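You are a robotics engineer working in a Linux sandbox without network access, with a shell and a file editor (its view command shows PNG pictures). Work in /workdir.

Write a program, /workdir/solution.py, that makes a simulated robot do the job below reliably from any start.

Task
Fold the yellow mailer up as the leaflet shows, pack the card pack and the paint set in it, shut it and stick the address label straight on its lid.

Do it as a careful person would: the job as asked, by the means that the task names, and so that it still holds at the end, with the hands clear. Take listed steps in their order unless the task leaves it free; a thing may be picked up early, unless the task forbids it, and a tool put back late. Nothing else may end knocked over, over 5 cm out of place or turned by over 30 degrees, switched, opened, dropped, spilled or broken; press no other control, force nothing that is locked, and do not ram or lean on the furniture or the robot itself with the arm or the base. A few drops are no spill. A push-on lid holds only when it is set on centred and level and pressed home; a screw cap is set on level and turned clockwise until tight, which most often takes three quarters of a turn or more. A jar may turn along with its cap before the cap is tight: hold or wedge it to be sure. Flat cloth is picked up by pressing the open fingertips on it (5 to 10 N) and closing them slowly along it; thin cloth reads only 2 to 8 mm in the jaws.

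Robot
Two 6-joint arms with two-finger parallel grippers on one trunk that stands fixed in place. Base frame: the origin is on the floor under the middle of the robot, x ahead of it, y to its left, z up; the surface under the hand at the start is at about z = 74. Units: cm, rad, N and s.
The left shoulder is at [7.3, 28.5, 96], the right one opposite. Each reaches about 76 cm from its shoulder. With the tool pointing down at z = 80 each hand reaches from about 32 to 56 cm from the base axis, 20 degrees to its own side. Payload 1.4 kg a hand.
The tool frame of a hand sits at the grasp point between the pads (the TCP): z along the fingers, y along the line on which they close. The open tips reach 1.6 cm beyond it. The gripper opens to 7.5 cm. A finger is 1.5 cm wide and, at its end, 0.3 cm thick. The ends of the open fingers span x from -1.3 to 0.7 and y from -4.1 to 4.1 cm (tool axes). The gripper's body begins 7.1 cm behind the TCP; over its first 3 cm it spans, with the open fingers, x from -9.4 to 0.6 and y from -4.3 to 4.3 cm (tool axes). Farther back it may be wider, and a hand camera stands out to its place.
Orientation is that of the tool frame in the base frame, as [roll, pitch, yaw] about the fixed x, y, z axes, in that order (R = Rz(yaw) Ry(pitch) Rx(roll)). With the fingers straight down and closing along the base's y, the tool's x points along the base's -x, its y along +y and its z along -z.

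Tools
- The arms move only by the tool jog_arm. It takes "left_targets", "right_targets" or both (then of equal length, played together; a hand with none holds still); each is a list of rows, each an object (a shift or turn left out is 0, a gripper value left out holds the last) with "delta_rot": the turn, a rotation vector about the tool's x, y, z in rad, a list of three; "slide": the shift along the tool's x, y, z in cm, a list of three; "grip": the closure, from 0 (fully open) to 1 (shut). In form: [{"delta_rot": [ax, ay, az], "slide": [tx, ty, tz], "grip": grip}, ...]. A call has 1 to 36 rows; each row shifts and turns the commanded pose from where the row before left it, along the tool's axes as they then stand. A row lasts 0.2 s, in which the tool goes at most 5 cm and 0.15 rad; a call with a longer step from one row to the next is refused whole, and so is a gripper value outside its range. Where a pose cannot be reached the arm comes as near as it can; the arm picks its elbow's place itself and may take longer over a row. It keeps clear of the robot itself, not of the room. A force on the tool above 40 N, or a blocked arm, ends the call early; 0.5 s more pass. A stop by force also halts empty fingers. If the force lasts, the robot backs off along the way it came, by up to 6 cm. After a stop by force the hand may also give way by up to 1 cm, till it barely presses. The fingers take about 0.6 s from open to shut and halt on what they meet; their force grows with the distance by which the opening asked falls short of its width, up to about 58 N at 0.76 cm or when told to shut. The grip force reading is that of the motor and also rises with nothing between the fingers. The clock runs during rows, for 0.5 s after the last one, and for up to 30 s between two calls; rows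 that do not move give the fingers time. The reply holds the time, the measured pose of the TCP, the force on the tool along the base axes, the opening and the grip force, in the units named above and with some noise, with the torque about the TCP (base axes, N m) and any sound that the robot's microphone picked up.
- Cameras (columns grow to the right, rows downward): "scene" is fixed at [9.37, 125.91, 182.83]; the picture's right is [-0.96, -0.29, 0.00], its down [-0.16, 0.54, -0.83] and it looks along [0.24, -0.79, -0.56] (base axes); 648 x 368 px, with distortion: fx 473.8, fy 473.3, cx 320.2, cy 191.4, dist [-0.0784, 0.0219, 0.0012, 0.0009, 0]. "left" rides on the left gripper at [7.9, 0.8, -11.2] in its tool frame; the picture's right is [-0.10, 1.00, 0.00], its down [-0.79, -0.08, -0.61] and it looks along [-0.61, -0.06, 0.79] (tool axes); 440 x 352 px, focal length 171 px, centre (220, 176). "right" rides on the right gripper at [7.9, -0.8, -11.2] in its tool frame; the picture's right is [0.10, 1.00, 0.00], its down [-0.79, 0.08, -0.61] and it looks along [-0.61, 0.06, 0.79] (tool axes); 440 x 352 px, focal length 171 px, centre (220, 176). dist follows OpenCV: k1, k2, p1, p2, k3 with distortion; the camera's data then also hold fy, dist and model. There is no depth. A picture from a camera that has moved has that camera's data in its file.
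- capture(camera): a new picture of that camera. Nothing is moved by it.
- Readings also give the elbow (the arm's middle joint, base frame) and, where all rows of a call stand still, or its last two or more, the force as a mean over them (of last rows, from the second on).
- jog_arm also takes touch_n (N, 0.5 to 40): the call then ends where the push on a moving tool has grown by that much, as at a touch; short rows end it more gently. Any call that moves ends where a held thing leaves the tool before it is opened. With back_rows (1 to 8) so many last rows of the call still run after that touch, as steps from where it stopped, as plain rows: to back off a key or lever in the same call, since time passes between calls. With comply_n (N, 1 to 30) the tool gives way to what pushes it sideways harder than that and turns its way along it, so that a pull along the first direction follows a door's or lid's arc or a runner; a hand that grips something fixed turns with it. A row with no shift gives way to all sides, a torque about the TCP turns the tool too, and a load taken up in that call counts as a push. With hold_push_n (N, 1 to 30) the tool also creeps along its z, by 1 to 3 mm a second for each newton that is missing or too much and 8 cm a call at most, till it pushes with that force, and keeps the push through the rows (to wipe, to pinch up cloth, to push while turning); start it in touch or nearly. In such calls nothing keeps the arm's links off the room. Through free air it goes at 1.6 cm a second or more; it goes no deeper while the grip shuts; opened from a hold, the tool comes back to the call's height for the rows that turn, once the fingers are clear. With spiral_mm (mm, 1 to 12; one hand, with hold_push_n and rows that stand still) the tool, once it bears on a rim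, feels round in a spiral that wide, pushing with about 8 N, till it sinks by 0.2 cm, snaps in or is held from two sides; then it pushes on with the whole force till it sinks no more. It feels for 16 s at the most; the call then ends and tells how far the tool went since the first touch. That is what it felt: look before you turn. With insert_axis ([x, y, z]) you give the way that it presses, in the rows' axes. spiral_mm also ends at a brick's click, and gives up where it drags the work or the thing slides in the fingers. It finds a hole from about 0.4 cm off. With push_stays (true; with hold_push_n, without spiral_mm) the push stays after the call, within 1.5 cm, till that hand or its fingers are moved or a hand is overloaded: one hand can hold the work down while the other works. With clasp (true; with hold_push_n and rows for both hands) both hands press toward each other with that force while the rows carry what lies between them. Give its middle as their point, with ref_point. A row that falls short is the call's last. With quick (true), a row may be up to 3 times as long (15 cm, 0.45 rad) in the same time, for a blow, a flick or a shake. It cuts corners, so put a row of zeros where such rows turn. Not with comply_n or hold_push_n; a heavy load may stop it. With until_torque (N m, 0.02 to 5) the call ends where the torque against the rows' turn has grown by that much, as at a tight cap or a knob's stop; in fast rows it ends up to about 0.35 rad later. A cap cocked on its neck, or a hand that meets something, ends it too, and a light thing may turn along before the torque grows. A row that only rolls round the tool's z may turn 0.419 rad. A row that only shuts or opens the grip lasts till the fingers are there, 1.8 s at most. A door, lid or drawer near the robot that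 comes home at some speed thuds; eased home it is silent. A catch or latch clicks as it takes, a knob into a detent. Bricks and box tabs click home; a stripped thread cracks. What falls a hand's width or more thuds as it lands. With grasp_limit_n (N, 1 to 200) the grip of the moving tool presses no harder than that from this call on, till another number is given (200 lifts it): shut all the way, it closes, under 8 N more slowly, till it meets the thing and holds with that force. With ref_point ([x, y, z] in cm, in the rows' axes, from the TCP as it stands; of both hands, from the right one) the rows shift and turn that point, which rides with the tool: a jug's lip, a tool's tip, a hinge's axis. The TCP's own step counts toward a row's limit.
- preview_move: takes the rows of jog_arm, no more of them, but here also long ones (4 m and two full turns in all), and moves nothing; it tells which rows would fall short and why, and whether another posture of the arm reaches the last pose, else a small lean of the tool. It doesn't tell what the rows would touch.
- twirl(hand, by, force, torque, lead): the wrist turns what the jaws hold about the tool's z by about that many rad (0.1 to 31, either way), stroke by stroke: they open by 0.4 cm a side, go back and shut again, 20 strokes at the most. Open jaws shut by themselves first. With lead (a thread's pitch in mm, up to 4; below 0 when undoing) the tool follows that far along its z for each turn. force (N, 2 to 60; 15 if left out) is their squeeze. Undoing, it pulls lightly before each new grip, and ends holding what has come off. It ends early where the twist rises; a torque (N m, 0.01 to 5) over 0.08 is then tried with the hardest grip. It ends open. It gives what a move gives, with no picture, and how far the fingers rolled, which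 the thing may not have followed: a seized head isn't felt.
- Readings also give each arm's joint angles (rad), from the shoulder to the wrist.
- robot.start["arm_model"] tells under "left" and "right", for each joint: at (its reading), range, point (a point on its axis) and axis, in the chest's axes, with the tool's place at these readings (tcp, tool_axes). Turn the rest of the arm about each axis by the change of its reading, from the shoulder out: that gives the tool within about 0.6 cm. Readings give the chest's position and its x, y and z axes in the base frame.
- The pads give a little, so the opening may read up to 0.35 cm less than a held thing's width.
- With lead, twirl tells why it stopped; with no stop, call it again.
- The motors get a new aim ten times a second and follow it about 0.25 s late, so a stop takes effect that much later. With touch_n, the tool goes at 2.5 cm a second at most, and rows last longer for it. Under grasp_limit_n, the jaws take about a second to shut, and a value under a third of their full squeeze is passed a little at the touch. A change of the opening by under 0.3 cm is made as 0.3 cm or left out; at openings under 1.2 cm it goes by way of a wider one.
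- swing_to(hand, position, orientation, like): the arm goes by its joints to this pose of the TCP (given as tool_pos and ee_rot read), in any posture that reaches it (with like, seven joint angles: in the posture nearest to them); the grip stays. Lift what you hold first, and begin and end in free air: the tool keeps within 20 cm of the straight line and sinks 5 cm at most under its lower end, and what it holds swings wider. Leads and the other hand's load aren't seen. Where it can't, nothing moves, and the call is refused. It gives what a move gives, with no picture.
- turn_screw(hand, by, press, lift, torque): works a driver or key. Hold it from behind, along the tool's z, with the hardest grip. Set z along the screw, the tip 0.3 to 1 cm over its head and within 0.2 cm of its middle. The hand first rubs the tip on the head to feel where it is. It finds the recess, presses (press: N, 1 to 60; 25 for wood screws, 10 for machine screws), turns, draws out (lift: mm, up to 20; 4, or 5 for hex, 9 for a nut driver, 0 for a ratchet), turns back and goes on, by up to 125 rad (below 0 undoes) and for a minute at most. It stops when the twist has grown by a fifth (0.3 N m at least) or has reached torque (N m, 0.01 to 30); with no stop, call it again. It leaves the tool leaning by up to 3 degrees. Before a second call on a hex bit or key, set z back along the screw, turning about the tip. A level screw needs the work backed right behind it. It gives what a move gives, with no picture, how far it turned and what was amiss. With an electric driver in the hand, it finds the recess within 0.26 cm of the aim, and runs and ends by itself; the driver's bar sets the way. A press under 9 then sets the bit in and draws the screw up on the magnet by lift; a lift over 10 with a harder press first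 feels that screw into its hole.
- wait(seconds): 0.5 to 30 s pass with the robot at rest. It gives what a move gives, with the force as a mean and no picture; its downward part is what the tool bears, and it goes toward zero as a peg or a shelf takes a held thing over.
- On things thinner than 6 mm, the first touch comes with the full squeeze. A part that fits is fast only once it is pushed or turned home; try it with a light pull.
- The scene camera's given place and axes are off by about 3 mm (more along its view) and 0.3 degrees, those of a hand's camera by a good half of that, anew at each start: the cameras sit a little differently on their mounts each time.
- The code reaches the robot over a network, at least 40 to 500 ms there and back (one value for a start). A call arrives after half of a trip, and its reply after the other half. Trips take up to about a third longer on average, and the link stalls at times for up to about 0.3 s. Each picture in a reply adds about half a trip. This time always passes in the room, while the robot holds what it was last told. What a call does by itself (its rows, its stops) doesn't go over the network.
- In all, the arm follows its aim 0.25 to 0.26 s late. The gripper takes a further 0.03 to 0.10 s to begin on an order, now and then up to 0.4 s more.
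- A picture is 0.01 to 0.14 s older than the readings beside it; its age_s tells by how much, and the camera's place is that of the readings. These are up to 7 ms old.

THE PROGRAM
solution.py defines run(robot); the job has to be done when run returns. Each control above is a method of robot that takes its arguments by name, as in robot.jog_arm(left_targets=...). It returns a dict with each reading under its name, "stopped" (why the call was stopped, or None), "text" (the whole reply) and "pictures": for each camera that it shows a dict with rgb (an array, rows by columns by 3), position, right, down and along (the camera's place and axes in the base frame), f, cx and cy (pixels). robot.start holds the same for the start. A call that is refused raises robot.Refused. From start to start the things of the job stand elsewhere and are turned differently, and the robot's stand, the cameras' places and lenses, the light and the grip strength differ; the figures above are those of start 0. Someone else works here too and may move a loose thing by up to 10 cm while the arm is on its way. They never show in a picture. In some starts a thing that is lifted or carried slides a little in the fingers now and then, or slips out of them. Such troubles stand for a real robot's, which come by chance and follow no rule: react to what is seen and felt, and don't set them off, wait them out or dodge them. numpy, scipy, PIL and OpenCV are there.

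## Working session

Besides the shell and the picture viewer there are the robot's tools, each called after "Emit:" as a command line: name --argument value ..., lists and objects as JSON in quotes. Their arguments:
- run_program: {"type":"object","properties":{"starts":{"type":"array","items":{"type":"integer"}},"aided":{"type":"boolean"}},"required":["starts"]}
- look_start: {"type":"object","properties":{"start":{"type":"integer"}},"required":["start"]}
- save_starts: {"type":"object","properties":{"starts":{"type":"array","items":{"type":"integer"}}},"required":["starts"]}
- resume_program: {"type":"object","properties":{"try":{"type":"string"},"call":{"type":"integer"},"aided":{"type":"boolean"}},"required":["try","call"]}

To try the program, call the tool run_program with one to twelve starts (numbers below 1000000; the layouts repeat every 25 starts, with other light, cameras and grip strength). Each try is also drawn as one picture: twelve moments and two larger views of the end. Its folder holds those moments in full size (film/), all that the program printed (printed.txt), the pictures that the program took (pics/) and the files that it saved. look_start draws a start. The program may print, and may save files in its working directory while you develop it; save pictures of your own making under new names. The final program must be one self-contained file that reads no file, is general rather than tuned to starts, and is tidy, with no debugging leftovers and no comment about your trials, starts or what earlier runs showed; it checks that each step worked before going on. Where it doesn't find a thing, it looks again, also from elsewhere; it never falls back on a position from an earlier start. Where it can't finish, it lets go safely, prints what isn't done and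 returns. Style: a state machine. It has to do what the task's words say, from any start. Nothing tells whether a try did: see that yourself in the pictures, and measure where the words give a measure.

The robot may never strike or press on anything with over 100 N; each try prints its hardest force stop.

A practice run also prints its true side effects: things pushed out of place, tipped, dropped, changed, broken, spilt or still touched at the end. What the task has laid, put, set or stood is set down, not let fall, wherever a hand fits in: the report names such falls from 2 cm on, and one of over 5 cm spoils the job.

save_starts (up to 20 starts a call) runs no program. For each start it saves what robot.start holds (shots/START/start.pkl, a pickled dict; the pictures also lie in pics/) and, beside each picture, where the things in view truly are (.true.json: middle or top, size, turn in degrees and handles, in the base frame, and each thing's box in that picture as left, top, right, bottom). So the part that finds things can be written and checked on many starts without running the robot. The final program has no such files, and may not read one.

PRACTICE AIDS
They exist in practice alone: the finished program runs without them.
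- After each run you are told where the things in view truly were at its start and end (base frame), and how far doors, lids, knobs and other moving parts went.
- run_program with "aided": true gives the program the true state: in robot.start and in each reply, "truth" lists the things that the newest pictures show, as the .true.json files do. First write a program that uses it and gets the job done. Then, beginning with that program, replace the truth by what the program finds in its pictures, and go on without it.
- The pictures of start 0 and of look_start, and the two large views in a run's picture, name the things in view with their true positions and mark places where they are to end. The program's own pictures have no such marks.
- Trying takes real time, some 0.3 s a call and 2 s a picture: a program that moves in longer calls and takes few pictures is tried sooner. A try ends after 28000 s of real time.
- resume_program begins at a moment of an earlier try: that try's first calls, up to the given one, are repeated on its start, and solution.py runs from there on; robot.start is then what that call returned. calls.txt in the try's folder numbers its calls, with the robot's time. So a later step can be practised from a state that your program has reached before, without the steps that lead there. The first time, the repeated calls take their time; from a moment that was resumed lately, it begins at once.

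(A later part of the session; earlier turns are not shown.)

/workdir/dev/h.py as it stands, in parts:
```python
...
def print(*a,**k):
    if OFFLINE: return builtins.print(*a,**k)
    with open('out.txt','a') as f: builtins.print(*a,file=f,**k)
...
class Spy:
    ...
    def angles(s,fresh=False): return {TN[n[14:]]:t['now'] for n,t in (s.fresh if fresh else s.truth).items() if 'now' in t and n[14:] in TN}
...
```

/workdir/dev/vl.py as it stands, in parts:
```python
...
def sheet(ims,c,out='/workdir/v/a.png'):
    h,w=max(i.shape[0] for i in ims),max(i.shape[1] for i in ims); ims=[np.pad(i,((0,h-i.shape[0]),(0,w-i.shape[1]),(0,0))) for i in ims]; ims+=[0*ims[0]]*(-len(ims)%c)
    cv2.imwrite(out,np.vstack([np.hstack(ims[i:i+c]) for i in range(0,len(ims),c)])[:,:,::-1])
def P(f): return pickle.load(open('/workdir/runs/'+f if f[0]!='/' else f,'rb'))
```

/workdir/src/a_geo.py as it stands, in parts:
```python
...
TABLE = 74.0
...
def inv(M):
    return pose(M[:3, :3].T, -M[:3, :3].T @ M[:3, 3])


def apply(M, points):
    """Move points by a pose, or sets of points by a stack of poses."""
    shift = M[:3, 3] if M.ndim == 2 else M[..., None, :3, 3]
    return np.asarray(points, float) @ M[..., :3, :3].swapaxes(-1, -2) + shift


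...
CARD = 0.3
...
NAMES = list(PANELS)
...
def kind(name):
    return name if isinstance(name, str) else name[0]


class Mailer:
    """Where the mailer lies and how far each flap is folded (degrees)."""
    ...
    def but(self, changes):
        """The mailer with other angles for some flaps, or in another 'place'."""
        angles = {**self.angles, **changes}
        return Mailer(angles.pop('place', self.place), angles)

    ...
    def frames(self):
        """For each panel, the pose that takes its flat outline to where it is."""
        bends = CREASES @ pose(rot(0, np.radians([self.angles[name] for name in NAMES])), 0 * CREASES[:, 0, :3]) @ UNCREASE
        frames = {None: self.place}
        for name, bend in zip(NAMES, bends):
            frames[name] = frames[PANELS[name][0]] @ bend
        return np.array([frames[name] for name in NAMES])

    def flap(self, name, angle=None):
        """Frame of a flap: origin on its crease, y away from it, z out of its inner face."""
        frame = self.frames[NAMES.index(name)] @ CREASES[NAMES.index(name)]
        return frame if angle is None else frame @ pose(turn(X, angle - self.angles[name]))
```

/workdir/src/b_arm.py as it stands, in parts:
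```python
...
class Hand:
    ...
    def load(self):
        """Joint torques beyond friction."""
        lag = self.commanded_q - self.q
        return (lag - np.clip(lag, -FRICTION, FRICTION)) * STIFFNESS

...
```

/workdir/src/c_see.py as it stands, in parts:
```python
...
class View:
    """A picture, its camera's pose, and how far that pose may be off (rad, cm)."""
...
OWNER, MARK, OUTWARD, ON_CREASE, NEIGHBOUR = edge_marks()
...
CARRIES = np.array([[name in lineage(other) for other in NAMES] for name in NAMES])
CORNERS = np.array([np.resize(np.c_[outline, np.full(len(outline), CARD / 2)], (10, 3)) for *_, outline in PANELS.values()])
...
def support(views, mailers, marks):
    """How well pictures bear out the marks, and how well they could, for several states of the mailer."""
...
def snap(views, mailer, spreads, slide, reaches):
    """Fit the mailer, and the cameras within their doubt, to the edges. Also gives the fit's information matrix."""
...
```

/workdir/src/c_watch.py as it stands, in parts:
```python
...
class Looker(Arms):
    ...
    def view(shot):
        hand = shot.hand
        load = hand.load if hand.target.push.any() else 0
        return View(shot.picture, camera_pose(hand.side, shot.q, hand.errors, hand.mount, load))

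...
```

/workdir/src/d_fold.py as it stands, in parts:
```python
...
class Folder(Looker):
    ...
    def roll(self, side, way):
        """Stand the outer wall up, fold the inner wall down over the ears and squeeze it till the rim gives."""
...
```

```bash
cd /workdir; for s in 2 0 11 15; do echo "=== $s"; grep -n "NOTICE" runs/070_start$s/out.txt | grep -v label | tail -4 | cut -c1-150; done; sed -n 581,605p runs/070_start0/out.txt | cut -c1-150 | tail -14; grep -n "^def " dev/old/x5.py | cut -c1-80 | tr '\n' ' '; ls runs/070_start2 | grep -v "look_\|ck_\|thing_" | head; ls runs/070_start2/film
```

```text
=== 2
782: NOTICE #867 paint set False true 37.0 -3.1 -177 z74.3 off None in box frame -3.34 -0.50 -89.5°
784: NOTICE #869 paint set False true 37.0 -3.1 -177 z74.3 off -1.96 0.14 179.0° dz0.0 in box frame -3.34 -0.50 -89.5°
786: NOTICE #871 paint set False true 37.0 -3.1 -177 z74.3 off -1.40 0.18 -180.0° dz0.0 in box frame -3.34 -0.48 -89.9°
788: NOTICE #873 paint set True true 37.0 -3.1 -177 z74.3 off -0.09 0.11 179.5° dz0.0 in box frame -3.34 -0.48 -89.9°
=== 0
493: NOTICE #547 paint set True true 45.6 -49.8 -85 z75.1 off 0.23 0.24 0.6° dz0.0 in box frame 39.19 -2.58 -4.5°
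497: NOTICE #550 paint set True true 45.6 -49.8 -85 z75.1 off 0.34 0.04 -0.4° dz0.0 in box frame 39.19 -2.58 -4.5°
510: NOTICE #565 paint set False true 40.1 -7.5 9 z74.3 off None in box frame -3.40 -0.82 89.9°
512: NOTICE #567 paint set True true 40.1 -7.5 9 z74.3 off -0.38 0.16 0.1° dz0.0 in box frame -3.40 -0.80 89.6°
=== 11
617: NOTICE #670 paint set True true 52.5 -39.7 -105 z75.1 off 0.33 0.14 -0.4° dz0.0 in box frame 43.16 13.40 -13.5°
633: NOTICE #688 paint set False true 39.2 6.9 -1 z74.3 off -0.31 0.05 0.1° dz0.0 in box frame -3.17 -0.83 90.3°
636: NOTICE #691 paint set False true 39.2 6.9 -1 z74.3 off -0.25 -0.33 4.1° dz0.0 in box frame -3.17 -0.83 90.3°
638: NOTICE #693 paint set True true 39.2 6.9 -1 z74.3 off -0.25 -0.08 0.1° dz0.0 in box frame -3.17 -0.83 90.3°
=== 15
539: NOTICE #590 paint set True true 36.2 -37.7 -137 z75.1 off -0.36 -0.11 -0.5° dz0.0 in box frame 38.52 -4.06 -51.5°
554: NOTICE #607 paint set False true 36.5 4.1 -174 z74.3 off None in box frame -3.27 -0.88 -89.0°
557: NOTICE #610 paint set False true 36.5 4.1 -174 z74.3 off 0.22 -0.04 178.5° dz0.0 in box frame -3.27 -0.88 -88.9°
559: NOTICE #612 paint set True true 36.5 4.1 -174 z74.3 off -0.79 -0.07 179.0° dz0.0 in box frame -3.27 -0.88 -89.0°
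#647 1142s r [-0.3 2 13.8] m[-0.3 0.44 0.86] 2.0° F [0 -0 5] o2.36 tu=146 li=17 
#648 1143s r [-0.2 0.1 11.4] m[-0.24 -0.15 -0.46] 0.9° F [-3 2 4] o2.38 tu=151 li=38 
#649 1145s r [-0.1 -0.5 10.5] m[-0.13 0.33 -0.03] 0.3° F [1 -0 2] o2.39 li=47 stopped in row 2 (right hand): the held thing left the tool; the command
#650 1146s r [-0.1 -1.3 9.9] m[-0.11 -0.46 -0.62] 1.4° F [-2 3 2] o2.16 tu=154 li=54 
#651 1148s r [0 -1.9 8.7] m[0.01 -0.33 -0.42] 1.0° F [-2 1 2] o2.47 tu=150 li=62 |box 0.1 -0.4 -0.1 -1° t0 
#652 1149s r [0.2 -2.1 7.8] m[0.17 -0.14 0.19] 0.8° F [-2 -1 4] o2.47 li=70 Rr=83 |box 0.1 -0.4 -0.1 -1° t0 
#653 1153s r [-0 -4 8.3] m[-0.03 0.18 -0.27] 0.6° F [2 -1 2] o6.07 tu=103 li=72 |box 0.1 -0.4 -0.1 -1° t0 
#654 1154s r [-0.1 -4.3 7.1] m[-0.12 0.11 -0.46] 0.5° F [0 1 6] o6.07 tu=97 li=82 |box 0.1 -0.4 -0.1 -1° t0 
#655 1155s r [-0.1 -4.3 7.1] m[-0.12 0.31 0.8 ] 1.4° F [-1 1 14] o6.05 lag3.8/0.10 |box 0.1 -0.4 -0.1 -1° t0 
#656 1156s r [-0.1 -4.3 7.1] m[-0.1 0.27 0.75] 1.2° F [2 -1 20] o6.05 lag5.9/0.15 |box 0.1 -0.4 -0.1 -1° t0 
#658 1160s r [0.2 -4.8 13.7] m[0.19 -0.24 -0.57] 1.2° F [1 -1 -1] o6.05 tu=88 li=50 |box 0.1 -0.5 -0.1 -1° t0 
#659 1164s r [25.1 -8.6 19.1] m[0.04 0.01 -0.33] 1.1° F [-1 2 1] o0.00 |box 0.1 -0.5 -0.1 -1° t0 
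 LOOK #661 1164s cpu0.5 fit 0.36 off 0.18 -0.10 0.6° | li=50 tu=88 Rfe=90 Rbe=90 Rw=96 Ro=90 Rr=83 Ri=96 | ERR li 90>88(50) 
Could not shut the lid: the lid does not stay shut.
2:def done(job,h,tag): 4:def s_flip(job,hs,n,A,need): 11:def s_carry(job,hs,*p): 14:def s_pre(job,h,n,A,need): 19:def held(job,h,plan): return plan() if job.mailer.angles['outer',h.side]>80 e 20:def sweeps(s): return [('front',160,(-4*s,4.8),76),(('front ear',s),148,(-.4* 21:def s_sweeps(job,h,s): 25:def s_nudge(job,h,s): 27:def s_lift(job,h,s): 31:def p_hoist(job,h,s): 34:def s_brace(job,h,s): 36:def s_hoist(job,h,s): 44:def s_roll(job,h,s): 48:def s_seat(job,h,s): 56:def s_pack(job,n): 63:def s_wing(job,h,s): 68:def s_tuck(job): w=job.plan_tuck(); job.crease_tuck(w); done(job,w.hand,'tuck 69:def s_shut(job): w=job.plan_shut(); job.shut(w); job.wait(2); done(job,w.hand 77:def main(robot): cal_0023.pkl
cal_0061.pkl
calls.txt
film
film.png
out.txt
pics
printed.txt
solution.py
00_0s.png
01_48s.png
02_89s.png
03_171s.png
04_239s.png
05_367s.png
06_511s.png
07_752s.png
08_880s.png
09_1086s.png
10_1270s.png
11_1494s.png
```

```bash
cd /workdir; sed -n 493,512p runs/070_start0/out.txt | cut -c1-140; grep -n "NOTICE.*card" runs/070_start{0,2,11,15}/out.txt | grep "z74.3" | cut -c1-160 | awk 'NR%2==0' | head
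```

```text
 NOTICE #547 paint set True true 45.6 -49.8 -85 z75.1 off 0.23 0.24 0.6° dz0.0 in box frame 39.19 -2.58 -4.5°
 > take the paint set right (xy -0.6 -0.1 yaw 176 tilt 34, xy -0.6 -0.1 yaw 176 tilt 34) cost 2.0 k3 Lr/finger7:1.5 table/cam:5.5
#548 961s r [37.3 -2.6 7.3] m[-0.22 -0.01 -0.01] 0.7° F [-0 -2 0] o7.51 
 LOOK #550 961s cpu0.6 fit 0.48 off -0.96 -0.21 1.2° | Rfe=90 Ro=90 Rr=85 Ri=94 | ERR  
 NOTICE #550 paint set True true 45.6 -49.8 -85 z75.1 off 0.34 0.04 -0.4° dz0.0 in box frame 39.19 -2.58 -4.5°
#551 964s r [39.8 -2.6 4.4] m[-0.08 -0.02 -0.04] 0.2° F [-1 -2 1] o7.51 
#552 965s r [39.8 -2.6 2.2] m[0.01 0.02 0.2 ] 0.2° F [-1 -0 1] o7.51 
 tab nan nan #553 jaws 0.00>5.00 grip 28 Fz 2  
#555 970s r [39.6 -2.8 5 ] m[-0.19 -0.19 -0.47] 1.0° F [1 2 -2] o5.00 
#556 974s r [-3.2 -3.5 10.1] m[0.28 -0.07 -0.1 ] 0.3° F [1 -3 -0] o5.00 
 LOOK #558 974s cpu0.3 fit 0.44 off 0.22 0.07 0.4° | fr=90 ba=89 Rfe=90 Rr=85 Lfe=90 Lbe=90 Lo=90 Lr=86 Li=93 | ERR li -1>-6(-1) Lw 0>7(0) 
#559 977s r [-3.2 -0.4 8.9] m[0.28 -0.3 -0.25] 0.7° F [0 -3 -1] o5.00 
#560 978s r [-3.4 -0.1 9.2] m[0.06 0.01 -0 ] 0.3° F [1 -2 -1] o5.00 
#561 980s r [-3.2 -0.3 1.1] m[0.35 -0.87 -0.04] 2.2° F [1 -3 8] o5.00 
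 tab nan nan #562 jaws 5.90>5.90 grip 0 Fz 5  
#563 984s r [-2.9 -3 11.1] m[-0.05 0.3 0.17] 0.4° F [-0 1 -1] o5.90 
 LOOK #565 984s cpu0.3 fit 0.33 off -0.03 -0.02 0.8° | fr=90 ba=89 Rr=85 Lfe=90 Lbe=90 Lo=90 Lr=86 Li=93 | ERR li -1>-8(-1) Lw 0>7(0) 
 NOTICE #565 paint set False true 40.1 -7.5 9 z74.3 off None in box frame -3.40 -0.82 89.9°
#566 989s r [-1.3 -1.9 15 ] m[0.12 -0.02 0.02] 0.1° F [2 -4 -2] o0.00 
 NOTICE #567 paint set True true 40.1 -7.5 9 z74.3 off -0.38 0.16 0.1° dz0.0 in box frame -3.40 -0.80 89.6°
runs/070_start0/out.txt:491: NOTICE #547 card pack True true 41.3 -13.8 10 z74.3 off 0.27 -0.08 0.6° dz0.0 in box frame 3.03 -0.66 90.5°
runs/070_start2/out.txt:756: NOTICE #842 card pack True true 37.1 -9.3 -176 z74.3 off -0.12 0.16 -179.0° dz0.0 in box frame 2.96 -0.70 -88.8°
runs/070_start11/out.txt:611: NOTICE #667 card pack True true 39.1 0.6 -1 z74.3 off 0.24 -0.08 0.1° dz0.0 in box frame 3.13 -0.80 89.8°
```

```bash
cd /workdir; cat src/c_see.py; cat dev/vl.py dev/sl.py
```

```text
# ---------------------------------------------------------------- pictures

def ramp(value, low, high):
    return np.clip((value - low) / (high - low), 0, 1)


def climb(score, x, steps, rounds):
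    """Pattern search for the highest score, halving the steps each round."""
    x, best = np.array(x, float), score(x)
    for step in np.multiply.outer(0.5 ** np.arange(rounds), np.r_[np.diag(steps), -np.diag(steps)]):
        for _ in range(12):
            before = best
            for move in step:
                value = score(x + move)
                if value > best:
                    x, best = x + move, value
            if best == before:
                break
    return x, best


class View:
    """A picture, its camera's pose, and how far that pose may be off (rad, cm)."""

    def __init__(self, picture, camera, doubt=(0.003, 0.08)):
        self.picture, self.camera, self.doubt = picture, camera, doubt
        self.rgb = cv2.GaussianBlur(picture['rgb'].astype(np.float32), (0, 0), 0.5)
        r, g, b = cv2.split(self.rgb)
        self.yellow = np.maximum(np.minimum(r, g) - b, 0)
        self.card = ramp(self.yellow / (g + 10), 0.36, 0.48)
        dark = (g - r < 0.13 * g + 5) & (b - r < 0.35 * r + 8) & (self.card == 0) & (r + g < np.where(r > 1.15 * g, 130, 220))
        self.dark = cv2.morphologyEx(dark.astype(np.float32), cv2.MORPH_OPEN, np.ones((4, 4)))
        self.clear = 1 - cv2.dilate(self.dark, np.ones((5, 5)))

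    def project(self, points):
        lens = self.picture
        local = apply(inv(self.camera), points)
        xy = local[..., :2] / np.maximum(local[..., 2:], 0.3)
        if 'dist' in lens:
            k1, k2, p1, p2 = lens['dist'][:4]
            r = np.minimum(np.sum(xy * xy, -1, keepdims=True), 2)
            xy = xy * (1 + k1 * r + k2 * r * r + 2 * (xy @ (p2, p1))[..., None]) + r * (p2, p1)
        return xy * (lens['f'], lens.get('fy', lens['f'])) + (lens['cx'] - 0.5, lens['cy'] - 0.5)

    @staticmethod
    def at(layer, pixels):
        return map_coordinates(layer, [pixels[..., 1], pixels[..., 0]], order=1, prefilter=False)

    def cover(self, shapes):
        """The pixels that convex shapes, each given by its corners, cover."""
        mask = np.zeros(self.card.shape, np.uint8)
        for corners in np.clip(self.project(shapes) * 8, -3e4, 3e4).round().astype(np.int32):
            cv2.fillConvexPoly(mask, cv2.convexHull(corners), 1, shift=3)
        return mask

    def total(self, layer, shapes):
        mask = self.cover(shapes)
        return cv2.mean(layer, mask)[0] * cv2.countNonZero(mask)

    def ignore(self, shapes):
        """Take no notice of the pixels that some shapes cover."""
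        hidden = self.cover(shapes)
        self.dark, self.clear = np.maximum(self.dark, hidden), self.clear * (1 - hidden)

    @cached_property
    def card_votes(self):
        return (2 * self.card - 1) * (1 - self.dark)


# ---------------------------------------------------------------- following the mailer

def edge_marks():
    """Marks along the panels' edges and the base's slots: panel, place, outward normal, crease (or -1)."""
    marks = []
    for index, (name, (parent, _, _, outline)) in enumerate(PANELS.items()):
        for a, b in zip(outline, np.roll(outline, -1, 0)):
            length = np.linalg.norm(b - a)
            normal = np.cross(vec(*(b - a), 0) / length, Z)
            for t in np.arange(0.35, length - 0.3, 0.5):
                x, y = a + (b - a) * t / length
                beyond = beside_panels((vec(x, y, 0) + 0.03 * normal)[None, None])[:, 0] < 0
                other = NAMES[beyond.argmax()] if beyond.any() else None
                crease = -1 if other is None else index if other == parent else NAMES.index(other)
                notch, tab = y < -11 and abs(x) < 1.3, abs(x) > 21.9 and 1.9 < abs(y) < 4.4
                if not notch and not tab:
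                    marks.append((index, (x, y, CARD / 2), normal, crease, beyond.argmax()))
    for s, t, edge, y in product((1, -1), (1, -1), (1, -1), (2.4, 2.9, 3.4, 3.9)):
        marks.append((0, (8.65 * s - 0.21 * edge, t * y, CARD / 2), edge * X, -1, 0))
    return map(np.array, zip(*marks))


def lineage(name):
    return [] if name is None else [name] + lineage(PANELS[name][0])


OWNER, MARK, OUTWARD, ON_CREASE, NEIGHBOUR = edge_marks()
ON_SLOT = (OWNER == 0) & (ON_CREASE < 0) & (np.abs(MARK[:, 1]) < 5)
CARRIES = np.array([[name in lineage(other) for other in NAMES] for name in NAMES])
CORNERS = np.array([np.resize(np.c_[outline, np.full(len(outline), CARD / 2)], (10, 3)) for *_, outline in PANELS.values()])
Edges = namedtuple('Edges', 'points pixels normals length alone')


def sight_lines(frames, eye, points):
    """For each panel and point: whether the line of sight meets the panel, and how far behind it the point is."""
    eye, local = in_frames(frames, eye[None]), in_frames(frames, points)
    above, below = eye[..., 2] - CARD / 2, local[..., 2] - CARD / 2
    share = above / np.where(np.abs(above - below) < 1e-6, 1e-6, above - below)
    return (share > 0) & (beside_panels(eye + (local - eye) * share[..., None]) < 0.1), -below * np.sign(above)


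def edges_in(view, mailers, marks):
    """How marks appear to a camera, for several states of the mailer.

    A hidden mark has no length; one that is `alone` has no card next to it in the picture."""
    frames, eye = np.array([mailer.frames for mailer in mailers]), view.camera[:3, 3]
    bends = np.array([[mailer.angles[name] for name in NAMES] + [90] for mailer in mailers])
    R, origin = frames[..., :3, :3][:, OWNER[marks]], frames[..., :3, 3][:, OWNER[marks]]
    points, outward = (np.einsum('hnij,nj->hni', R, v[marks]) for v in (MARK, OUTWARD))
    face = np.sign(np.sum((eye - origin) * R[..., 2], -1, keepdims=True) - CARD / 2)
    points, run = points + origin + face * R[..., 2] * CARD / 2, face * np.cross(R[..., 2], outward)
    pixels = view.project(points)
    along = view.project(points + 0.5 * run) - pixels
    length = np.linalg.norm(along, axis=-1) + 1e-6
    met, behind = sight_lines(frames, eye, points)
    shown = (apply(inv(view.camera), points)[..., 2] > 2) & ~np.any(met & (behind > 0.2), 1)
    shown &= np.abs(bends[:, ON_CREASE[marks]]) > 35
    sight = (eye - points) / np.linalg.norm(eye - points, axis=-1, keepdims=True)
    creased = frames[..., :3, 2][:, np.where(ON_CREASE < 0, OWNER, NEIGHBOUR)[marks]]
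    shown = shown * ramp(np.minimum(*(np.abs(np.sum(sight * normal, -1)) for normal in (R[..., 2], creased))), E0, E1)
    shown = shown * np.where(face[..., 0] * R[..., 2, 2] < -0.2, DN, 1)
    aside = np.cross(run, sight)
    alone = ~sight_lines(frames, eye, points + 0.5 * aside / np.linalg.norm(aside, axis=-1, keepdims=True))[0].any(1)
    return Edges(points, pixels, along[..., ::-1] * (-1, 1) / length[..., None], np.minimum(length, 6) * shown,
                 alone | ON_SLOT[marks])


def contrast(view, edges, offsets, reach):
    """Step in yellow across edges at offsets (px), its level, whether card lies as it should, and no robot."""
    def layer(values, by):
        return view.at(values, edges.pixels[..., None, :] + (offsets + by)[:, None] * edges.normals[..., None, :])

    inner, outer, within, beyond = (layer(view.yellow, -reach), layer(view.yellow, reach),
                                    layer(view.card, -2), layer(view.card, 2))
    card = np.where(edges.alone[..., None], within * (1 - AL * beyond), np.maximum(within, beyond) * (1 - AM + AM * np.minimum(within, beyond)))
    return np.abs(inner - outer), np.maximum(inner, outer) + 15, card, layer(view.clear, 0)


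AL, AM, E0, E1, DN = 0.9, 0.5, 0.08, 0.3, 0.5
def support(views, mailers, marks):
    """How well pictures bear out the marks, and how well they could, for several states of the mailer."""
    found = possible = 0
    for view in views:
        edges = edges_in(view, mailers, marks)
        step, level, card, clear = (a[..., 0] for a in contrast(view, edges, np.zeros(1), 2))
        votes = card * (1.3 * ramp(step / level, 0.05, 0.25) + 0.7) - 1
        found, possible = found + np.sum(votes * clear * edges.length, 1), possible + np.sum(clear * edges.length, 1)
    return found, possible


def scan(views, mailer, name, spread, expected):
    """Try one flap at angles round the expected one."""
    angles = np.r_[mailer.angles[name], np.arange(max(expected - 3 * spread, -15), min(expected + 3 * spread, 172), 2.5)]
    mailers = [mailer.but({name: angle}) for angle in angles]
    lowest = np.array([apply(other.frames, CORNERS)[..., 2].min() for other in mailers])
    scores = support(views, mailers, CARRIES[NAMES.index(name), OWNER])[0] - 100 * np.maximum(TABLE - lowest, 0)
    return mailers[np.argmax(scores - 4 * ((angles - expected) / spread) ** 2)]


def match(view, mailer, reach):
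    """Marks that find an edge within reach (px): panels, points, misses (px), their gradients and weights."""
    edges = Edges(*(a[0] for a in edges_in(view, [mailer], slice(None))))
    offsets = np.arange(-reach, reach + 0.1, 0.5)
    step, level, card, clear = contrast(view, edges, offsets, 1)
    rows = np.arange(len(step))
    best = np.clip(np.argmax(step / level.max(1)[:, None] * card * clear * (1 - 0.5 * (offsets / reach) ** 2), 1), 1, len(offsets) - 2)
    a, b, c = (step[rows, best + k] for k in (-1, 0, 1))
    misses = offsets[best] + np.clip((c - a) / (4 * np.maximum(2 * b - a - c, 1e-3)), -0.5, 0.5)
    slopes = np.stack([np.sum((view.project(edges.points + 0.1 * axis) - edges.pixels) * edges.normals, 1) * 10
                       for axis in (X, Y, Z)], 1)
    noise = np.hypot(0.5, np.where(ON_CREASE < 0, 0.06, 0.15) * np.linalg.norm(slopes, axis=1))
    weights = ramp(b / level[rows, best], 0.06, 0.3) * (card * clear)[rows, best] * edges.length / 16 / noise ** 2
    weights /= 1 + (misses / np.maximum(2 * noise, reach / 3)) ** 2
    used = weights > 0
    return OWNER[used], edges.points[used], misses[used], slopes[used], weights[used]


def snap(views, mailer, spreads, slide, reaches):
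    """Fit the mailer, and the cameras within their doubt, to the edges. Also gives the fit's information matrix."""
    prior = np.r_[0.1 * slide, slide, slide, np.radians(spreads), np.repeat([view.doubt for view in views], 3)]
    total, first = np.zeros(len(prior)), 3 + len(NAMES)
    for reach in reaches:
        flaps = mailer.frames @ CREASES
        normal, pull = np.diag(prior ** -2.0), -total / prior ** 2
        for i, view in enumerate(views):
            owners, points, misses, slopes, weights = match(view, mailer, reach)
            R, eye = view.camera[:3, :3], view.camera[:3, 3]
            J = np.zeros((len(points), len(prior)))
            J[:, :3] = np.c_[np.cross(points - mailer.place[:3, 3], slopes)[:, 2], slopes[:, :2]]
            J[:, 3:first] = CARRIES.T[owners] * np.sum(
                np.cross(points[:, None] - flaps[:, :3, 3], slopes[:, None]) * flaps[:, :3, 0], -1)
            J[:, first + 6 * i:][:, :6] = -np.c_[np.cross(points - eye, slopes) @ R, slopes @ R]
            normal, pull = normal + J.T * weights @ J, pull + J.T @ (weights * misses)
        x = np.linalg.solve(normal, pull)
        total += x
        place = flat_pose(*mailer.place[:2, 3] + x[1:3], yaw_of(mailer.place) + np.degrees(x[0]))
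        mailer = Mailer(place, {name: mailer.angles[name] + np.degrees(d) for name, d in zip(NAMES, x[3:])})
        for view, change in zip(views, x[first:].reshape(-1, 6)):
            view.camera = view.camera @ twist(change)
    return mailer, normal


def silhouette(views, mailer):
    shapes = apply(mailer.frames, CORNERS)
    return sum(view.total(view.card_votes, shapes) for view in views)


def best_place(score, spots, yaws, step):
    """The highest scoring (x, y, yaw), sought from the best of some spots for each of some yaws."""
    starts = [max(((*spot, yaw) for spot in spots), key=score) for yaw in yaws]
    tops = sorted((climb(score, x, (step, step, 8), 2) for x in starts), key=lambda found: found[1])[-3:]
    return max((climb(score, x, (step / 4, step / 4, 2), 3) for x, _ in tops), key=lambda found: found[1])


def search(views, mailer, spots, yaws):
    """The mailer in the place where its outline covers most card and least else."""
    x, _ = best_place(lambda x: silhouette(views, mailer.but({'place': flat_pose(*x)})), spots, yaws, 3)
    return mailer.but({'place': flat_pose(*x)})


Tracked = namedtuple('Tracked', 'mailer fit told')


def track(views, mailer, spreads):
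    """The mailer as pictures show it, from a guess whose flaps may be off by their spreads (degrees).

    Also gives how well it fits (over 0.3 when it is right) and which flaps the pictures tell of."""
    cameras, fits = [view.camera for view in views], []

    def misplaced(x):
        return mailer.but({'place': mailer.place @ flat_pose(*x, 0)})

    shift = climb(lambda x: silhouette(views, misplaced(x)) - 30 * x @ (x * (1, 1, 0.1)), np.zeros(3), (1, 1, 3), 3)[0]
    for guess in [mailer] + [misplaced(shift)] * int(np.abs(shift * (1, 1, 0.3)).max() > 0.4):
        for view, camera in zip(views, cameras):
            view.camera = camera
        for reaches in ((12, 8, 5), (6, 4)):
            guess = snap(views, guess, spreads, 1.0, reaches)[0]
            for name, spread in zip(NAMES, spreads):
                if spread > 3.5:
                    guess = scan(views, guess, name, spread, mailer.angles[name])
        guess, information = snap(views, guess, np.minimum(spreads, 5), 0.5, (4, 3, 3))
        told = np.degrees(np.sqrt(np.diag(np.linalg.inv(information))))[3:3 + len(NAMES)] < 0.6 * np.minimum(spreads, 5)
        found, possible = support(views, [guess], slice(None))
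        fits.append(Tracked(guess, found[0] / (possible[0] + 60), told))
    return max(fits, key=lambda tracked: tracked.fit)


def find_camera(view, mailer, rough):
    """Correct a camera's pose by the mailer as it is known. Gives the information matrix of that pose."""
    start, view.doubt = view.camera, (0.1, 3)

    def score(x):
        view.camera = start @ twist(np.r_[x, 0, 0, 0])
        return view.total(view.card_votes, apply(mailer.frames, CORNERS))

    if rough:
        score(climb(score, np.zeros(3), (0.04, 0.04, 0.04), 3)[0])
    return snap([view], mailer, np.full(len(NAMES), 0.01), 0.001, (16, 12, 8, 5, 3, 3, 3)[0 if rough else 2:])[1][-6:, -6:]


# ---------------------------------------------------------------- calibrating the arms

# A hand's joints, and its camera's mount, pose in the mailer's frame and that pose's weights.
Sighting = namedtuple('Sighting', 'side q mount camera weights')
ERROR_SPREADS = np.r_[[0.05] * 6, [0.003] * 3, [0.15] * 3, [0.01] * 3, [0.4] * 3, 0.001, 0.001, 0.001, 0.003, 0.004, 0.003]


def camera_pose(side, q, errors, mount, load=0.0):
    return true_pose(side, q, errors, load) @ twist(errors[6:12]) @ mount


def sighting(side, q, mount, view, mailer, rough):
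    """What a view of the flat mailer tells about a camera, or None if it does not fit."""
    information = find_camera(view, mailer, rough)
    found, possible = support([view], [mailer], slice(None))
    if found[0] < max(0.15 * possible[0], 60):
        return None
    spread = np.linalg.inv(information) + np.diag(np.repeat((0.002, 0.03), 3) ** 2)
    return Sighting(side, q, mount, inv(mailer.place) @ view.camera, np.linalg.cholesky(np.linalg.inv(spread)).T)


def fit_errors(sightings, place, errors):
    """The mailer's place and both arms' errors that explain the sightings, and how badly each of them fits."""
    spreads = np.tile(ERROR_SPREADS, 2)

    def unpack(x):
        return flat_pose(*x[:3]), dict(zip((1, -1), USUAL_ERRORS + (x[3:] * spreads).reshape(2, -1)))

    def misses(x):
        place, errors = unpack(x)
        gaps = np.array([inv(place @ s.camera) @ camera_pose(s.side, s.q, errors[s.side], s.mount) for s in sightings])
        gaps = np.c_[rotvec(gaps[:, :3, :3]), gaps[:, :3, 3]]
        return np.r_[np.einsum('nij,nj->ni', [s.weights for s in sightings], gaps).ravel(), x[3:]]

    x = np.r_[place[:2, 3], yaw_of(place), np.ravel([errors[side] - USUAL_ERRORS for side in (1, -1)]) / spreads]
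    fit = least_squares(misses, x, loss='soft_l1', f_scale=2, max_nfev=12)
    return *unpack(fit.x), np.sqrt(np.mean(fit.fun[:-len(spreads)].reshape(-1, 6) ** 2, 1))
import glob,time
from off import *
g=load('dev/h.py','dev/hj.py'); globals().update({k:v for k,v in g.items() if not k.startswith('__')})
def draw(view,mailer,s=2,col=(255,0,0),im=None):
    if im is None: im=cv2.resize(view.picture['rgb'],None,fx=s,fy=s,interpolation=cv2.INTER_CUBIC)
    e=edges_in(view,[mailer],slice(None))
    for p in e.pixels[0][e.length[0]>0]:
        if abs(p).max()<2000: cv2.circle(im,tuple(((p+.5)*s*8-4).round().astype(int).tolist()),6,col,-1,cv2.LINE_AA,3)
    return im
def sheet(ims,c,out='/workdir/v/a.png'):
    h,w=max(i.shape[0] for i in ims),max(i.shape[1] for i in ims); ims=[np.pad(i,((0,h-i.shape[0]),(0,w-i.shape[1]),(0,0))) for i in ims]; ims+=[0*ims[0]]*(-len(ims)%c)
    cv2.imwrite(out,np.vstack([np.hstack(ims[i:i+c]) for i in range(0,len(ims),c)])[:,:,::-1])
def P(f): return pickle.load(open('/workdir/runs/'+f if f[0]!='/' else f,'rb'))
from vl import *
ims=[]
for f in sys.argv[1:]:
    run,n=f.split(':'); d=P('%s/look_%04d.pkl'%(run,int(n)))
    for pic,cam in zip(d['pics'],d['cams']):
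        v=View(pic,cam); im=draw(v,Mailer(*d['true']),2,(0,0,255)); ims.append(draw(v,Mailer(*d['got']),2,(255,0,0),im))
sheet(ims,2)
```

```bash
cd /workdir/dev; ls ../runs | tail -14 | tr '\n' ' '; ls ../runs/069*/look* | wc -l; ls ../runs/070*/look* | wc -l; cat > /tmp/s1.py <<'E'
import sys; sys.path.insert(0,'/workdir/dev')
from vl import *
ims=[]
for run,k in (('070_start0',22),('070_start2',34),('070_start11',42),('070_start15',30),('070_start8',28),('070_start21',36)):
    fs=sorted(glob.glob('/workdir/runs/%s/look_*.pkl'%run)); d=P(fs[min(k,len(fs)-1)])
    ims+=[p['rgb'] for p in d['pics']]
sheet(ims,4)
E
python3 /tmp/s1.py
```

```text
069_start1 069_start11 069_start2 069_start21 069_start6 069_start8 070_start0 070_start1 070_start11 070_start15 070_start2 070_start21 070_start6 070_start8 102
594
```

View /workdir/v/a.png

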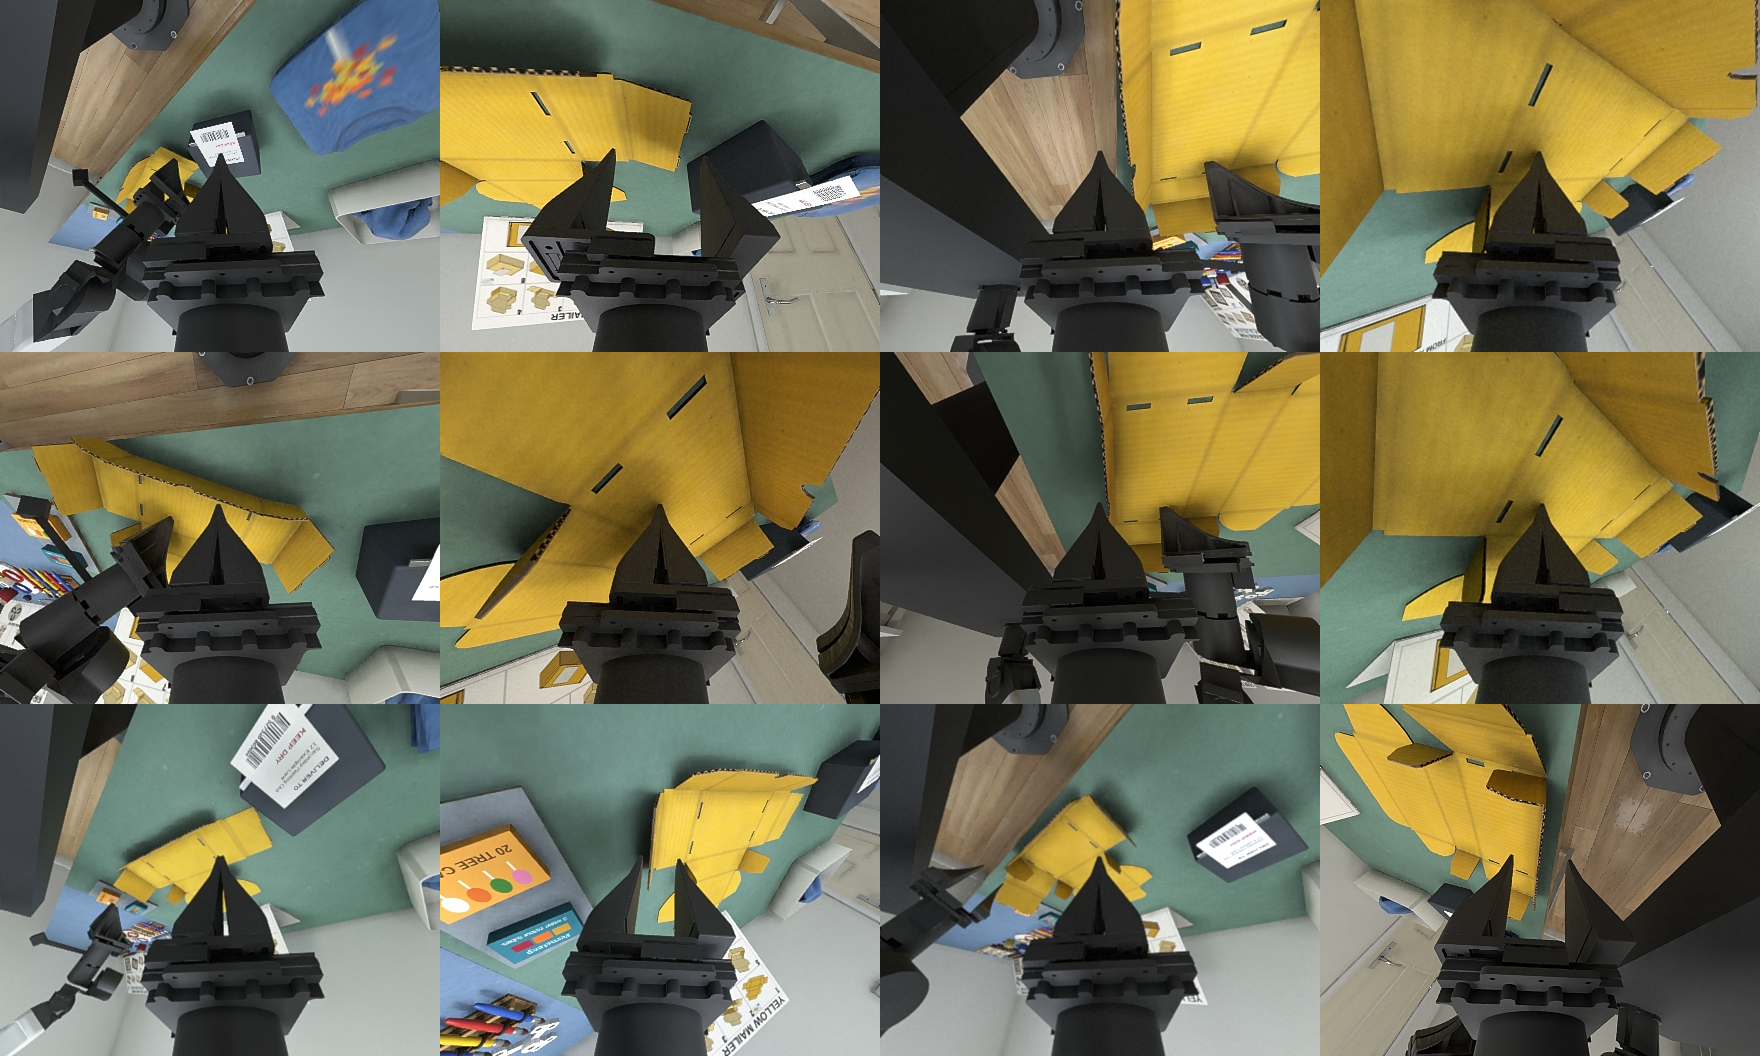

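```bash
cd /workdir/dev; cat > r1.py <<'E'
from vl import *
def views_of(d):
    vs=[]
    for pic,cam,dark,clear in zip(d['pics'],d['cams'],d['dark'],d['clear']):
        v=View(pic,cam); v.dark=dark.astype(np.float32); v.clear=clear.astype(np.float32); vs.append(v)
    return vs
def hull_mask(view,corners,shape):
    a,b=corners,np.roll(corners,-1,-2)
    t=np.clip((0.5-a[...,2:])/(b[...,2:]-a[...,2:]+1e-9),0,1)
    p=np.r_[a,a+t*(b-a)].reshape(-1,3); p=p[p[:,2]>0.49]
    m=np.zeros(shape,np.uint8)
    if len(p):
        L=view.picture; px=(p[:,:2]/p[:,2:]*L['f']+(L['cx'],L['cy']))/2-.5
        cv2.fillConvexPoly(m,cv2.convexHull((px*8).round().astype(np.int32)),1,shift=3)
    return m>0
def labels(view,frames):
    L=view.picture; H,W=view.card.shape; shape=(H//2,W//2)
    u,v=((2*np.arange(n)+1-c)/L['f'] for n,c in ((W//2,L['cx']),(H//2,L['cy'])))
    near=np.zeros(shape); lab=np.full(shape,-1); N=[]
    for i,M in enumerate(inv(view.camera)@frames):
        C=apply(M,CORNERS[i]); n=M[:3,2]; d=n@C[0]; s=-np.sign(d); N.append(s*frames[i][:3,2])
        slab=np.array([C+s*n*CARD/2,C-s*n*CARD/2])
        w=np.clip((n[0]*u+n[1]*v[:,None]+n[2])/d,1/max(C[:,2].max(),.5),1/max(C[:,2].min(),.5))
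        m=hull_mask(view,slab,shape)&(w>near); near[m]=w[m]; lab[m]=np.where(hull_mask(view,slab[:1],shape),i,99)[m]
    return lab,np.array(N),near
if __name__=='__main__':
    rows=[]; cut=[]
    for f in sorted(glob.glob('/workdir/runs/0[67][09]_*/look_*.pkl'))[::2]:
        d=P(f)
        if d['tilt']>2: continue
        vs=views_of(d); m=Mailer(*d['true']); m=snap(vs,m,np.full(len(NAMES),.5),1.,(8,5,3))[0]
        for v in vs:
            lab,N,_=labels(v,m.frames); y=cv2.resize(v.yellow,None,fx=.5,fy=.5,interpolation=cv2.INTER_AREA); c=v.clear[::2,::2]>0; cd=v.card[::2,::2]>.5
            if (cd&c&(lab>=0)).sum()<300: continue
            level=np.quantile(y[cd&c&(lab>=0)],.8)
            if ((lab==99)&c).sum()>30: cut.append(np.mean(y[(lab==99)&c])/level)
            for i in range(len(NAMES)):
                k=(cv2.erode((lab==i).astype(np.uint8),np.ones((3,3)))>0)&c
                if k.sum()>40: rows.append((*N[i],np.median(y[k])/level,int(f.split('start')[1].split('/')[0]),i,m.angles['back']))
    R=np.array(rows); np.save('/tmp/shade.npy',R); print('cut',np.quantile(cut,[.1,.5,.9]))
    for lo in np.arange(-1,1,.2):
        k=(R[:,2]>=lo)&(R[:,2]<lo+.2001)
        if k.sum(): print('%.1f'%lo,k.sum(),np.quantile(R[k,3],[.1,.25,.5,.75,.9]))
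    for s in np.unique(R[:,4]):
        k=R[:,4]==s; A=np.c_[np.ones(k.sum()),R[k,:3]]; x=np.linalg.lstsq(A,R[k,3],rcond=None)[0]; print(s,x,np.std(A@x-R[k,3]).round(2))
E
time python3 r1.py
```

```text
cut [0.34 0.53 0.74]
-1.0 1 [0.84 0.84 0.84 0.84 0.84]
-0.8 5 [0.35 0.36 0.37 0.37 0.37]
-0.6 15 [0.42 0.48 0.64 0.72 0.76]
-0.4 62 [0.42 0.46 0.51 0.53 0.57]
-0.2 322 [0.47 0.54 0.69 0.86 0.95]
-0.0 869 [0.62 0.76 0.85 0.96 1.01]
0.2 397 [0.53 0.67 0.74 0.8  0.93]
0.4 372 [0.7  0.77 0.81 0.88 1.02]
0.6 106 [0.77 0.81 0.87 0.92 1.  ]
0.8 3255 [0.81 0.92 0.98 1.01 1.06]
0.0 [ 0.71 -0.15 -0.05  0.27] 0.14
1.0 [ 0.69 -0.12  0.06  0.27] 0.13
2.0 [ 0.75 -0.09 -0.04  0.21] 0.13
6.0 [ 0.65  0.   -0.07  0.28] 0.12
8.0 [ 0.73 -0.07  0.09  0.25] 0.14
11.0 [ 0.7  -0.1  -0.05  0.27] 0.14
15.0 [ 0.73 -0.11 -0.05  0.24] 0.14
21.0 [ 0.7  -0.15  0.05  0.27] 0.12
real	0m32.323s
user	0m30.955s
sys	0m0.484s
```

```bash
cd /workdir/dev; cat > r2.py <<'E'
from r1 import *
cv2.setNumThreads(1)
def paint(view,frames,which,canvas=None):
    L=view.picture; H,W=view.card.shape; shape=(H//2,W//2)
    u,v=(((2*np.arange(n)+1-c)/L['f']).astype(np.float32) for n,c in ((W//2,L['cx']),(H//2,L['cy'])))
    near,tone,mask=canvas=np.zeros((3,*shape),np.float32) if canvas is None else canvas.copy()
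    for i in which:
        M=inv(view.camera)@frames[i]; C=apply(M,CORNERS[i]); n=M[:3,2]; d=n@C[0]; s=-np.sign(d)
        slab=np.array([C+s*n*CARD/2,C-s*n*CARD/2]); a=(n/d).astype(np.float32)
        w=np.clip(a[0]*u+(a[1]*v[:,None]+a[2]),np.float32(1/max(C[:,2].max(),.5)),np.float32(1/max(C[:,2].min(),.5)))
        m=hull_mask(view,slab,shape)&(w>near); near[m]=w[m]; face=hull_mask(view,slab[:1],shape)[m]
        tone[m]=np.where(face,.72+s*frames[i][:3,2]@(-.1,0,.26),.4); mask[m]=np.where(face,1,.6)
    return canvas
def bands(r):
    out=[cv2.norm(r,cv2.NORM_L1)]
    r=cv2.GaussianBlur(r,(0,0),.7)
    for k in range(4):
        out.append((cv2.norm(r[1:],r[:-1],cv2.NORM_L1)+cv2.norm(r[:,1:],r[:,:-1],cv2.NORM_L1))*2**k); r=cv2.pyrDown(r)
    return out
def half(a): return cv2.resize(a,None,fx=.5,fy=.5,interpolation=cv2.INTER_AREA)
if __name__=='__main__':
    part=int(sys.argv[1]); out=[]; rng=np.random.default_rng(part)
    for f in sorted(glob.glob('/workdir/runs/0[67][09]_*/look_*.pkl'))[part::2]:
        d=P(f)
        if d['tilt']>2: continue
        vs=views_of(d); m=Mailer(*d['true']); 
        for v in vs: v.doubt=(.008,.2)
        pl_=snap(vs,m,np.full(len(NAMES),2.),1.,(8,5,3))[0].place; m=m.but({'place':pl_})
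        cand=[n for n in d['known'] if kind(n) not in('base','rim')]
        if not cand: continue
        p=np.array([.15+3*(d['spreads'][NAMES.index(n)]>7)+.5*(d['spreads'][NAMES.index(n)]>5) for n in cand]); 
        obs=[]
        for v in vs:
            y,c,cd=half(v.yellow),half(v.clear),half(v.card); _,tone,mask=paint(v,m.frames,range(len(NAMES))); k=(cd*c*mask>.9)
            level=np.median(y[k]/tone[k]) if k.sum()>50 else 120
            obs.append((np.minimum(y/np.float32(level),1.15)*np.minimum(1,2*cd+.3),c,cd))
        for j in rng.choice(len(cand),min(3,len(cand)),replace=False,p=p/p.sum()):
            n=cand[j]; i=NAMES.index(n); a0=m.angles[n]
            A=a0+np.array([0,-48,-36,-26,-18,-12,-7,7,12,18,26,36,48]); ms=[m.but({n:a}) for a in A]
            ok=[k==0 or -12<a<170 and apply(x.frames,CORNERS)[CARRIES[i],:,2].min()>TABLE-.3 for k,(a,x) in enumerate(zip(A,ms))]; A=A[ok]; ms=[x for x,o in zip(ms,ok) if o]
            F=np.zeros((2,len(A),21)); D=[]
            for vi,(v,(y,c,cd)) in enumerate(zip(vs,obs)):
                st=paint(v,m.frames,np.flatnonzero(~CARRIES[i])); D.append(np.linalg.norm(apply(m.flap(n),(0,3,0))-v.camera[:3,3]))
                for h,x in enumerate(ms):
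                    _,tone,mask=paint(v,x.frames,np.flatnonzero(CARRIES[i]),st)
                    F[vi,h,:20]=bands((cd-mask)*c)+bands((y-tone)*c)+bands((y-tone)*c*cd*(mask>0))+bands(tone*c)
                F[vi,:,20]=-support([v],ms,CARRIES[i,OWNER])[0]
            out.append((f,n,A,F-F[:,:1],np.array(D)))
    pickle.dump(out,open('/tmp/feat%d.pkl'%part,'wb'))
E
(OMP_NUM_THREADS=1 python3 r2.py 0 & OMP_NUM_THREADS=1 python3 r2.py 1; wait) 2>&1 | tail
cat > r3.py <<'E'
import pickle,numpy as np
from scipy.optimize import minimize
from scipy.special import logsumexp
np.set_printoptions(precision=2,suppress=True,linewidth=170)
S=pickle.load(open('/tmp/feat0.pkl','rb'))+pickle.load(open('/tmp/feat1.pkl','rb')); print(len(S))
N=len(S); F=np.zeros((N,2,13,21)); OK=np.zeros((N,13),bool); OFF=np.zeros((N,13)); D=np.array([s[4] for s in S])
for k,(f,n,A,x,d) in enumerate(S): F[k,:,:len(A)]=x; OK[k,:len(A)]=1; OFF[k,:len(A)]=A-A[0]
def scores(w,cols,p,sat):
    s=(F[...,cols]@w)/100*((D/20)**p)[...,None]; s=s.sum(1); s=np.where(OK,s,1e9); s=s-s.min(1,keepdims=True)
    return -(sat*np.arcsinh(s/sat) if sat else s)-1e3*~OK
def fit(cols,p=1,sat=3,show=True):
    def loss(w):
        s=scores(w,cols,p,sat); return np.mean(logsumexp(s,1)-s[:,0])+1e-4*w@w
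    r=minimize(loss,np.full(len(cols),3/len(cols)),method='L-BFGS-B'); s=scores(r.x,cols,p,sat)-.5*(OFF/60)**2; e=np.abs(OFF[np.arange(N),s.argmax(1)])
    if show: print(cols,'p',p,'sat',sat,'loss %.3f'%r.fun,'>10: %.3f >20: %.3f'%((e>10).mean(),(e>20).mean()),r.x)
    return r.x,s,e
if __name__=='__main__':
    fit([20]); fit([20],0); fit([0]); fit([5]); fit([6]); fit([7]); fit([5,6,7,8,9]); fit([0,1,2,3,4]); fit(list(range(5,10))+list(range(15,20)))
    for p in (0,1,2): fit(list(range(20)),p)
    fit(list(range(21)))
E
time python3 r3.py
```

```text
2070
[20] p 1 sat 3 loss 0.900 >10: 0.090 >20: 0.040 [7.]
[20] p 0 sat 3 loss 0.917 >10: 0.093 >20: 0.041 [9.87]
[0] p 1 sat 3 loss 1.068 >10: 0.129 >20: 0.045 [6.34]
[5] p 1 sat 3 loss 1.032 >10: 0.127 >20: 0.043 [6.85]
[6] p 1 sat 3 loss 0.989 >10: 0.079 >20: 0.018 [11.]
[7] p 1 sat 3 loss 0.928 >10: 0.077 >20: 0.017 [14.39]
[5, 6, 7, 8, 9] p 1 sat 3 loss 0.915 >10: 0.082 >20: 0.019 [ 1.14  1.52  9.5   5.01 -5.55]
[0, 1, 2, 3, 4] p 1 sat 3 loss 1.042 >10: 0.118 >20: 0.035 [ 5.44 -5.03  8.5   2.04 -6.39]
[5, 6, 7, 8, 9, 15, 16, 17, 18, 19] p 1 sat 3 loss 0.795 >10: 0.080 >20: 0.031 [ 4.27  1.02  9.62  5.05 -0.9  -2.96 -1.43 -1.46 -3.67 -2.44]
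[0, 1, 2, 3, 4, 5, 6, 7, 8, 9, 10, 11, 12, 13, 14, 15, 16, 17, 18, 19] p 0 sat 3 loss 0.813 >10: 0.067 >20: 0.021 [-0.39 -6.4   2.75  1.56 -0.17  8.22  5.46  8.44  3.34  0.25 -6.32  5.26  0.73 -2.26 -1.38 -3.21 -2.62 -1.55 -2.28 -0.04]
[0, 1, 2, 3, 4, 5, 6, 7, 8, 9, 10, 11, 12, 13, 14, 15, 16, 17, 18, 19] p 1 sat 3 loss 0.736 >10: 0.073 >20: 0.025 [ 1.28 -8.12  2.91  1.1  -0.93  8.25  3.29  7.72  2.85 -0.53 -6.58  5.83  1.2  -1.5  -1.16 -3.27 -1.49 -0.87 -2.24  0.11]
[0, 1, 2, 3, 4, 5, 6, 7, 8, 9, 10, 11, 12, 13, 14, 15, 16, 17, 18, 19] p 2 sat 3 loss 0.721 >10: 0.077 >20: 0.031 [ 2.71 -7.99  3.5  -0.07 -2.11  7.75  0.2   6.02  0.68 -1.81 -6.1   5.62  1.41 -0.6  -0.11 -2.88 -0.76  0.11 -1.94  0.36]
[0, 1, 2, 3, 4, 5, 6, 7, 8, 9, 10, 11, 12, 13, 14, 15, 16, 17, 18, 19, 20] p 1 sat 3 loss 0.599 >10: 0.059 >20: 0.018 [ 1.45 -6.28  0.4   0.46 -0.52  5.06  2.91  4.56  1.01 -1.31 -3.14  9.91  2.97 -1.74 -2.19 -1.76 -0.08  0.02 -2.09 -1.04  4.87]
real	0m15.800s
user	0m29.065s
sys	0m0.176s
```

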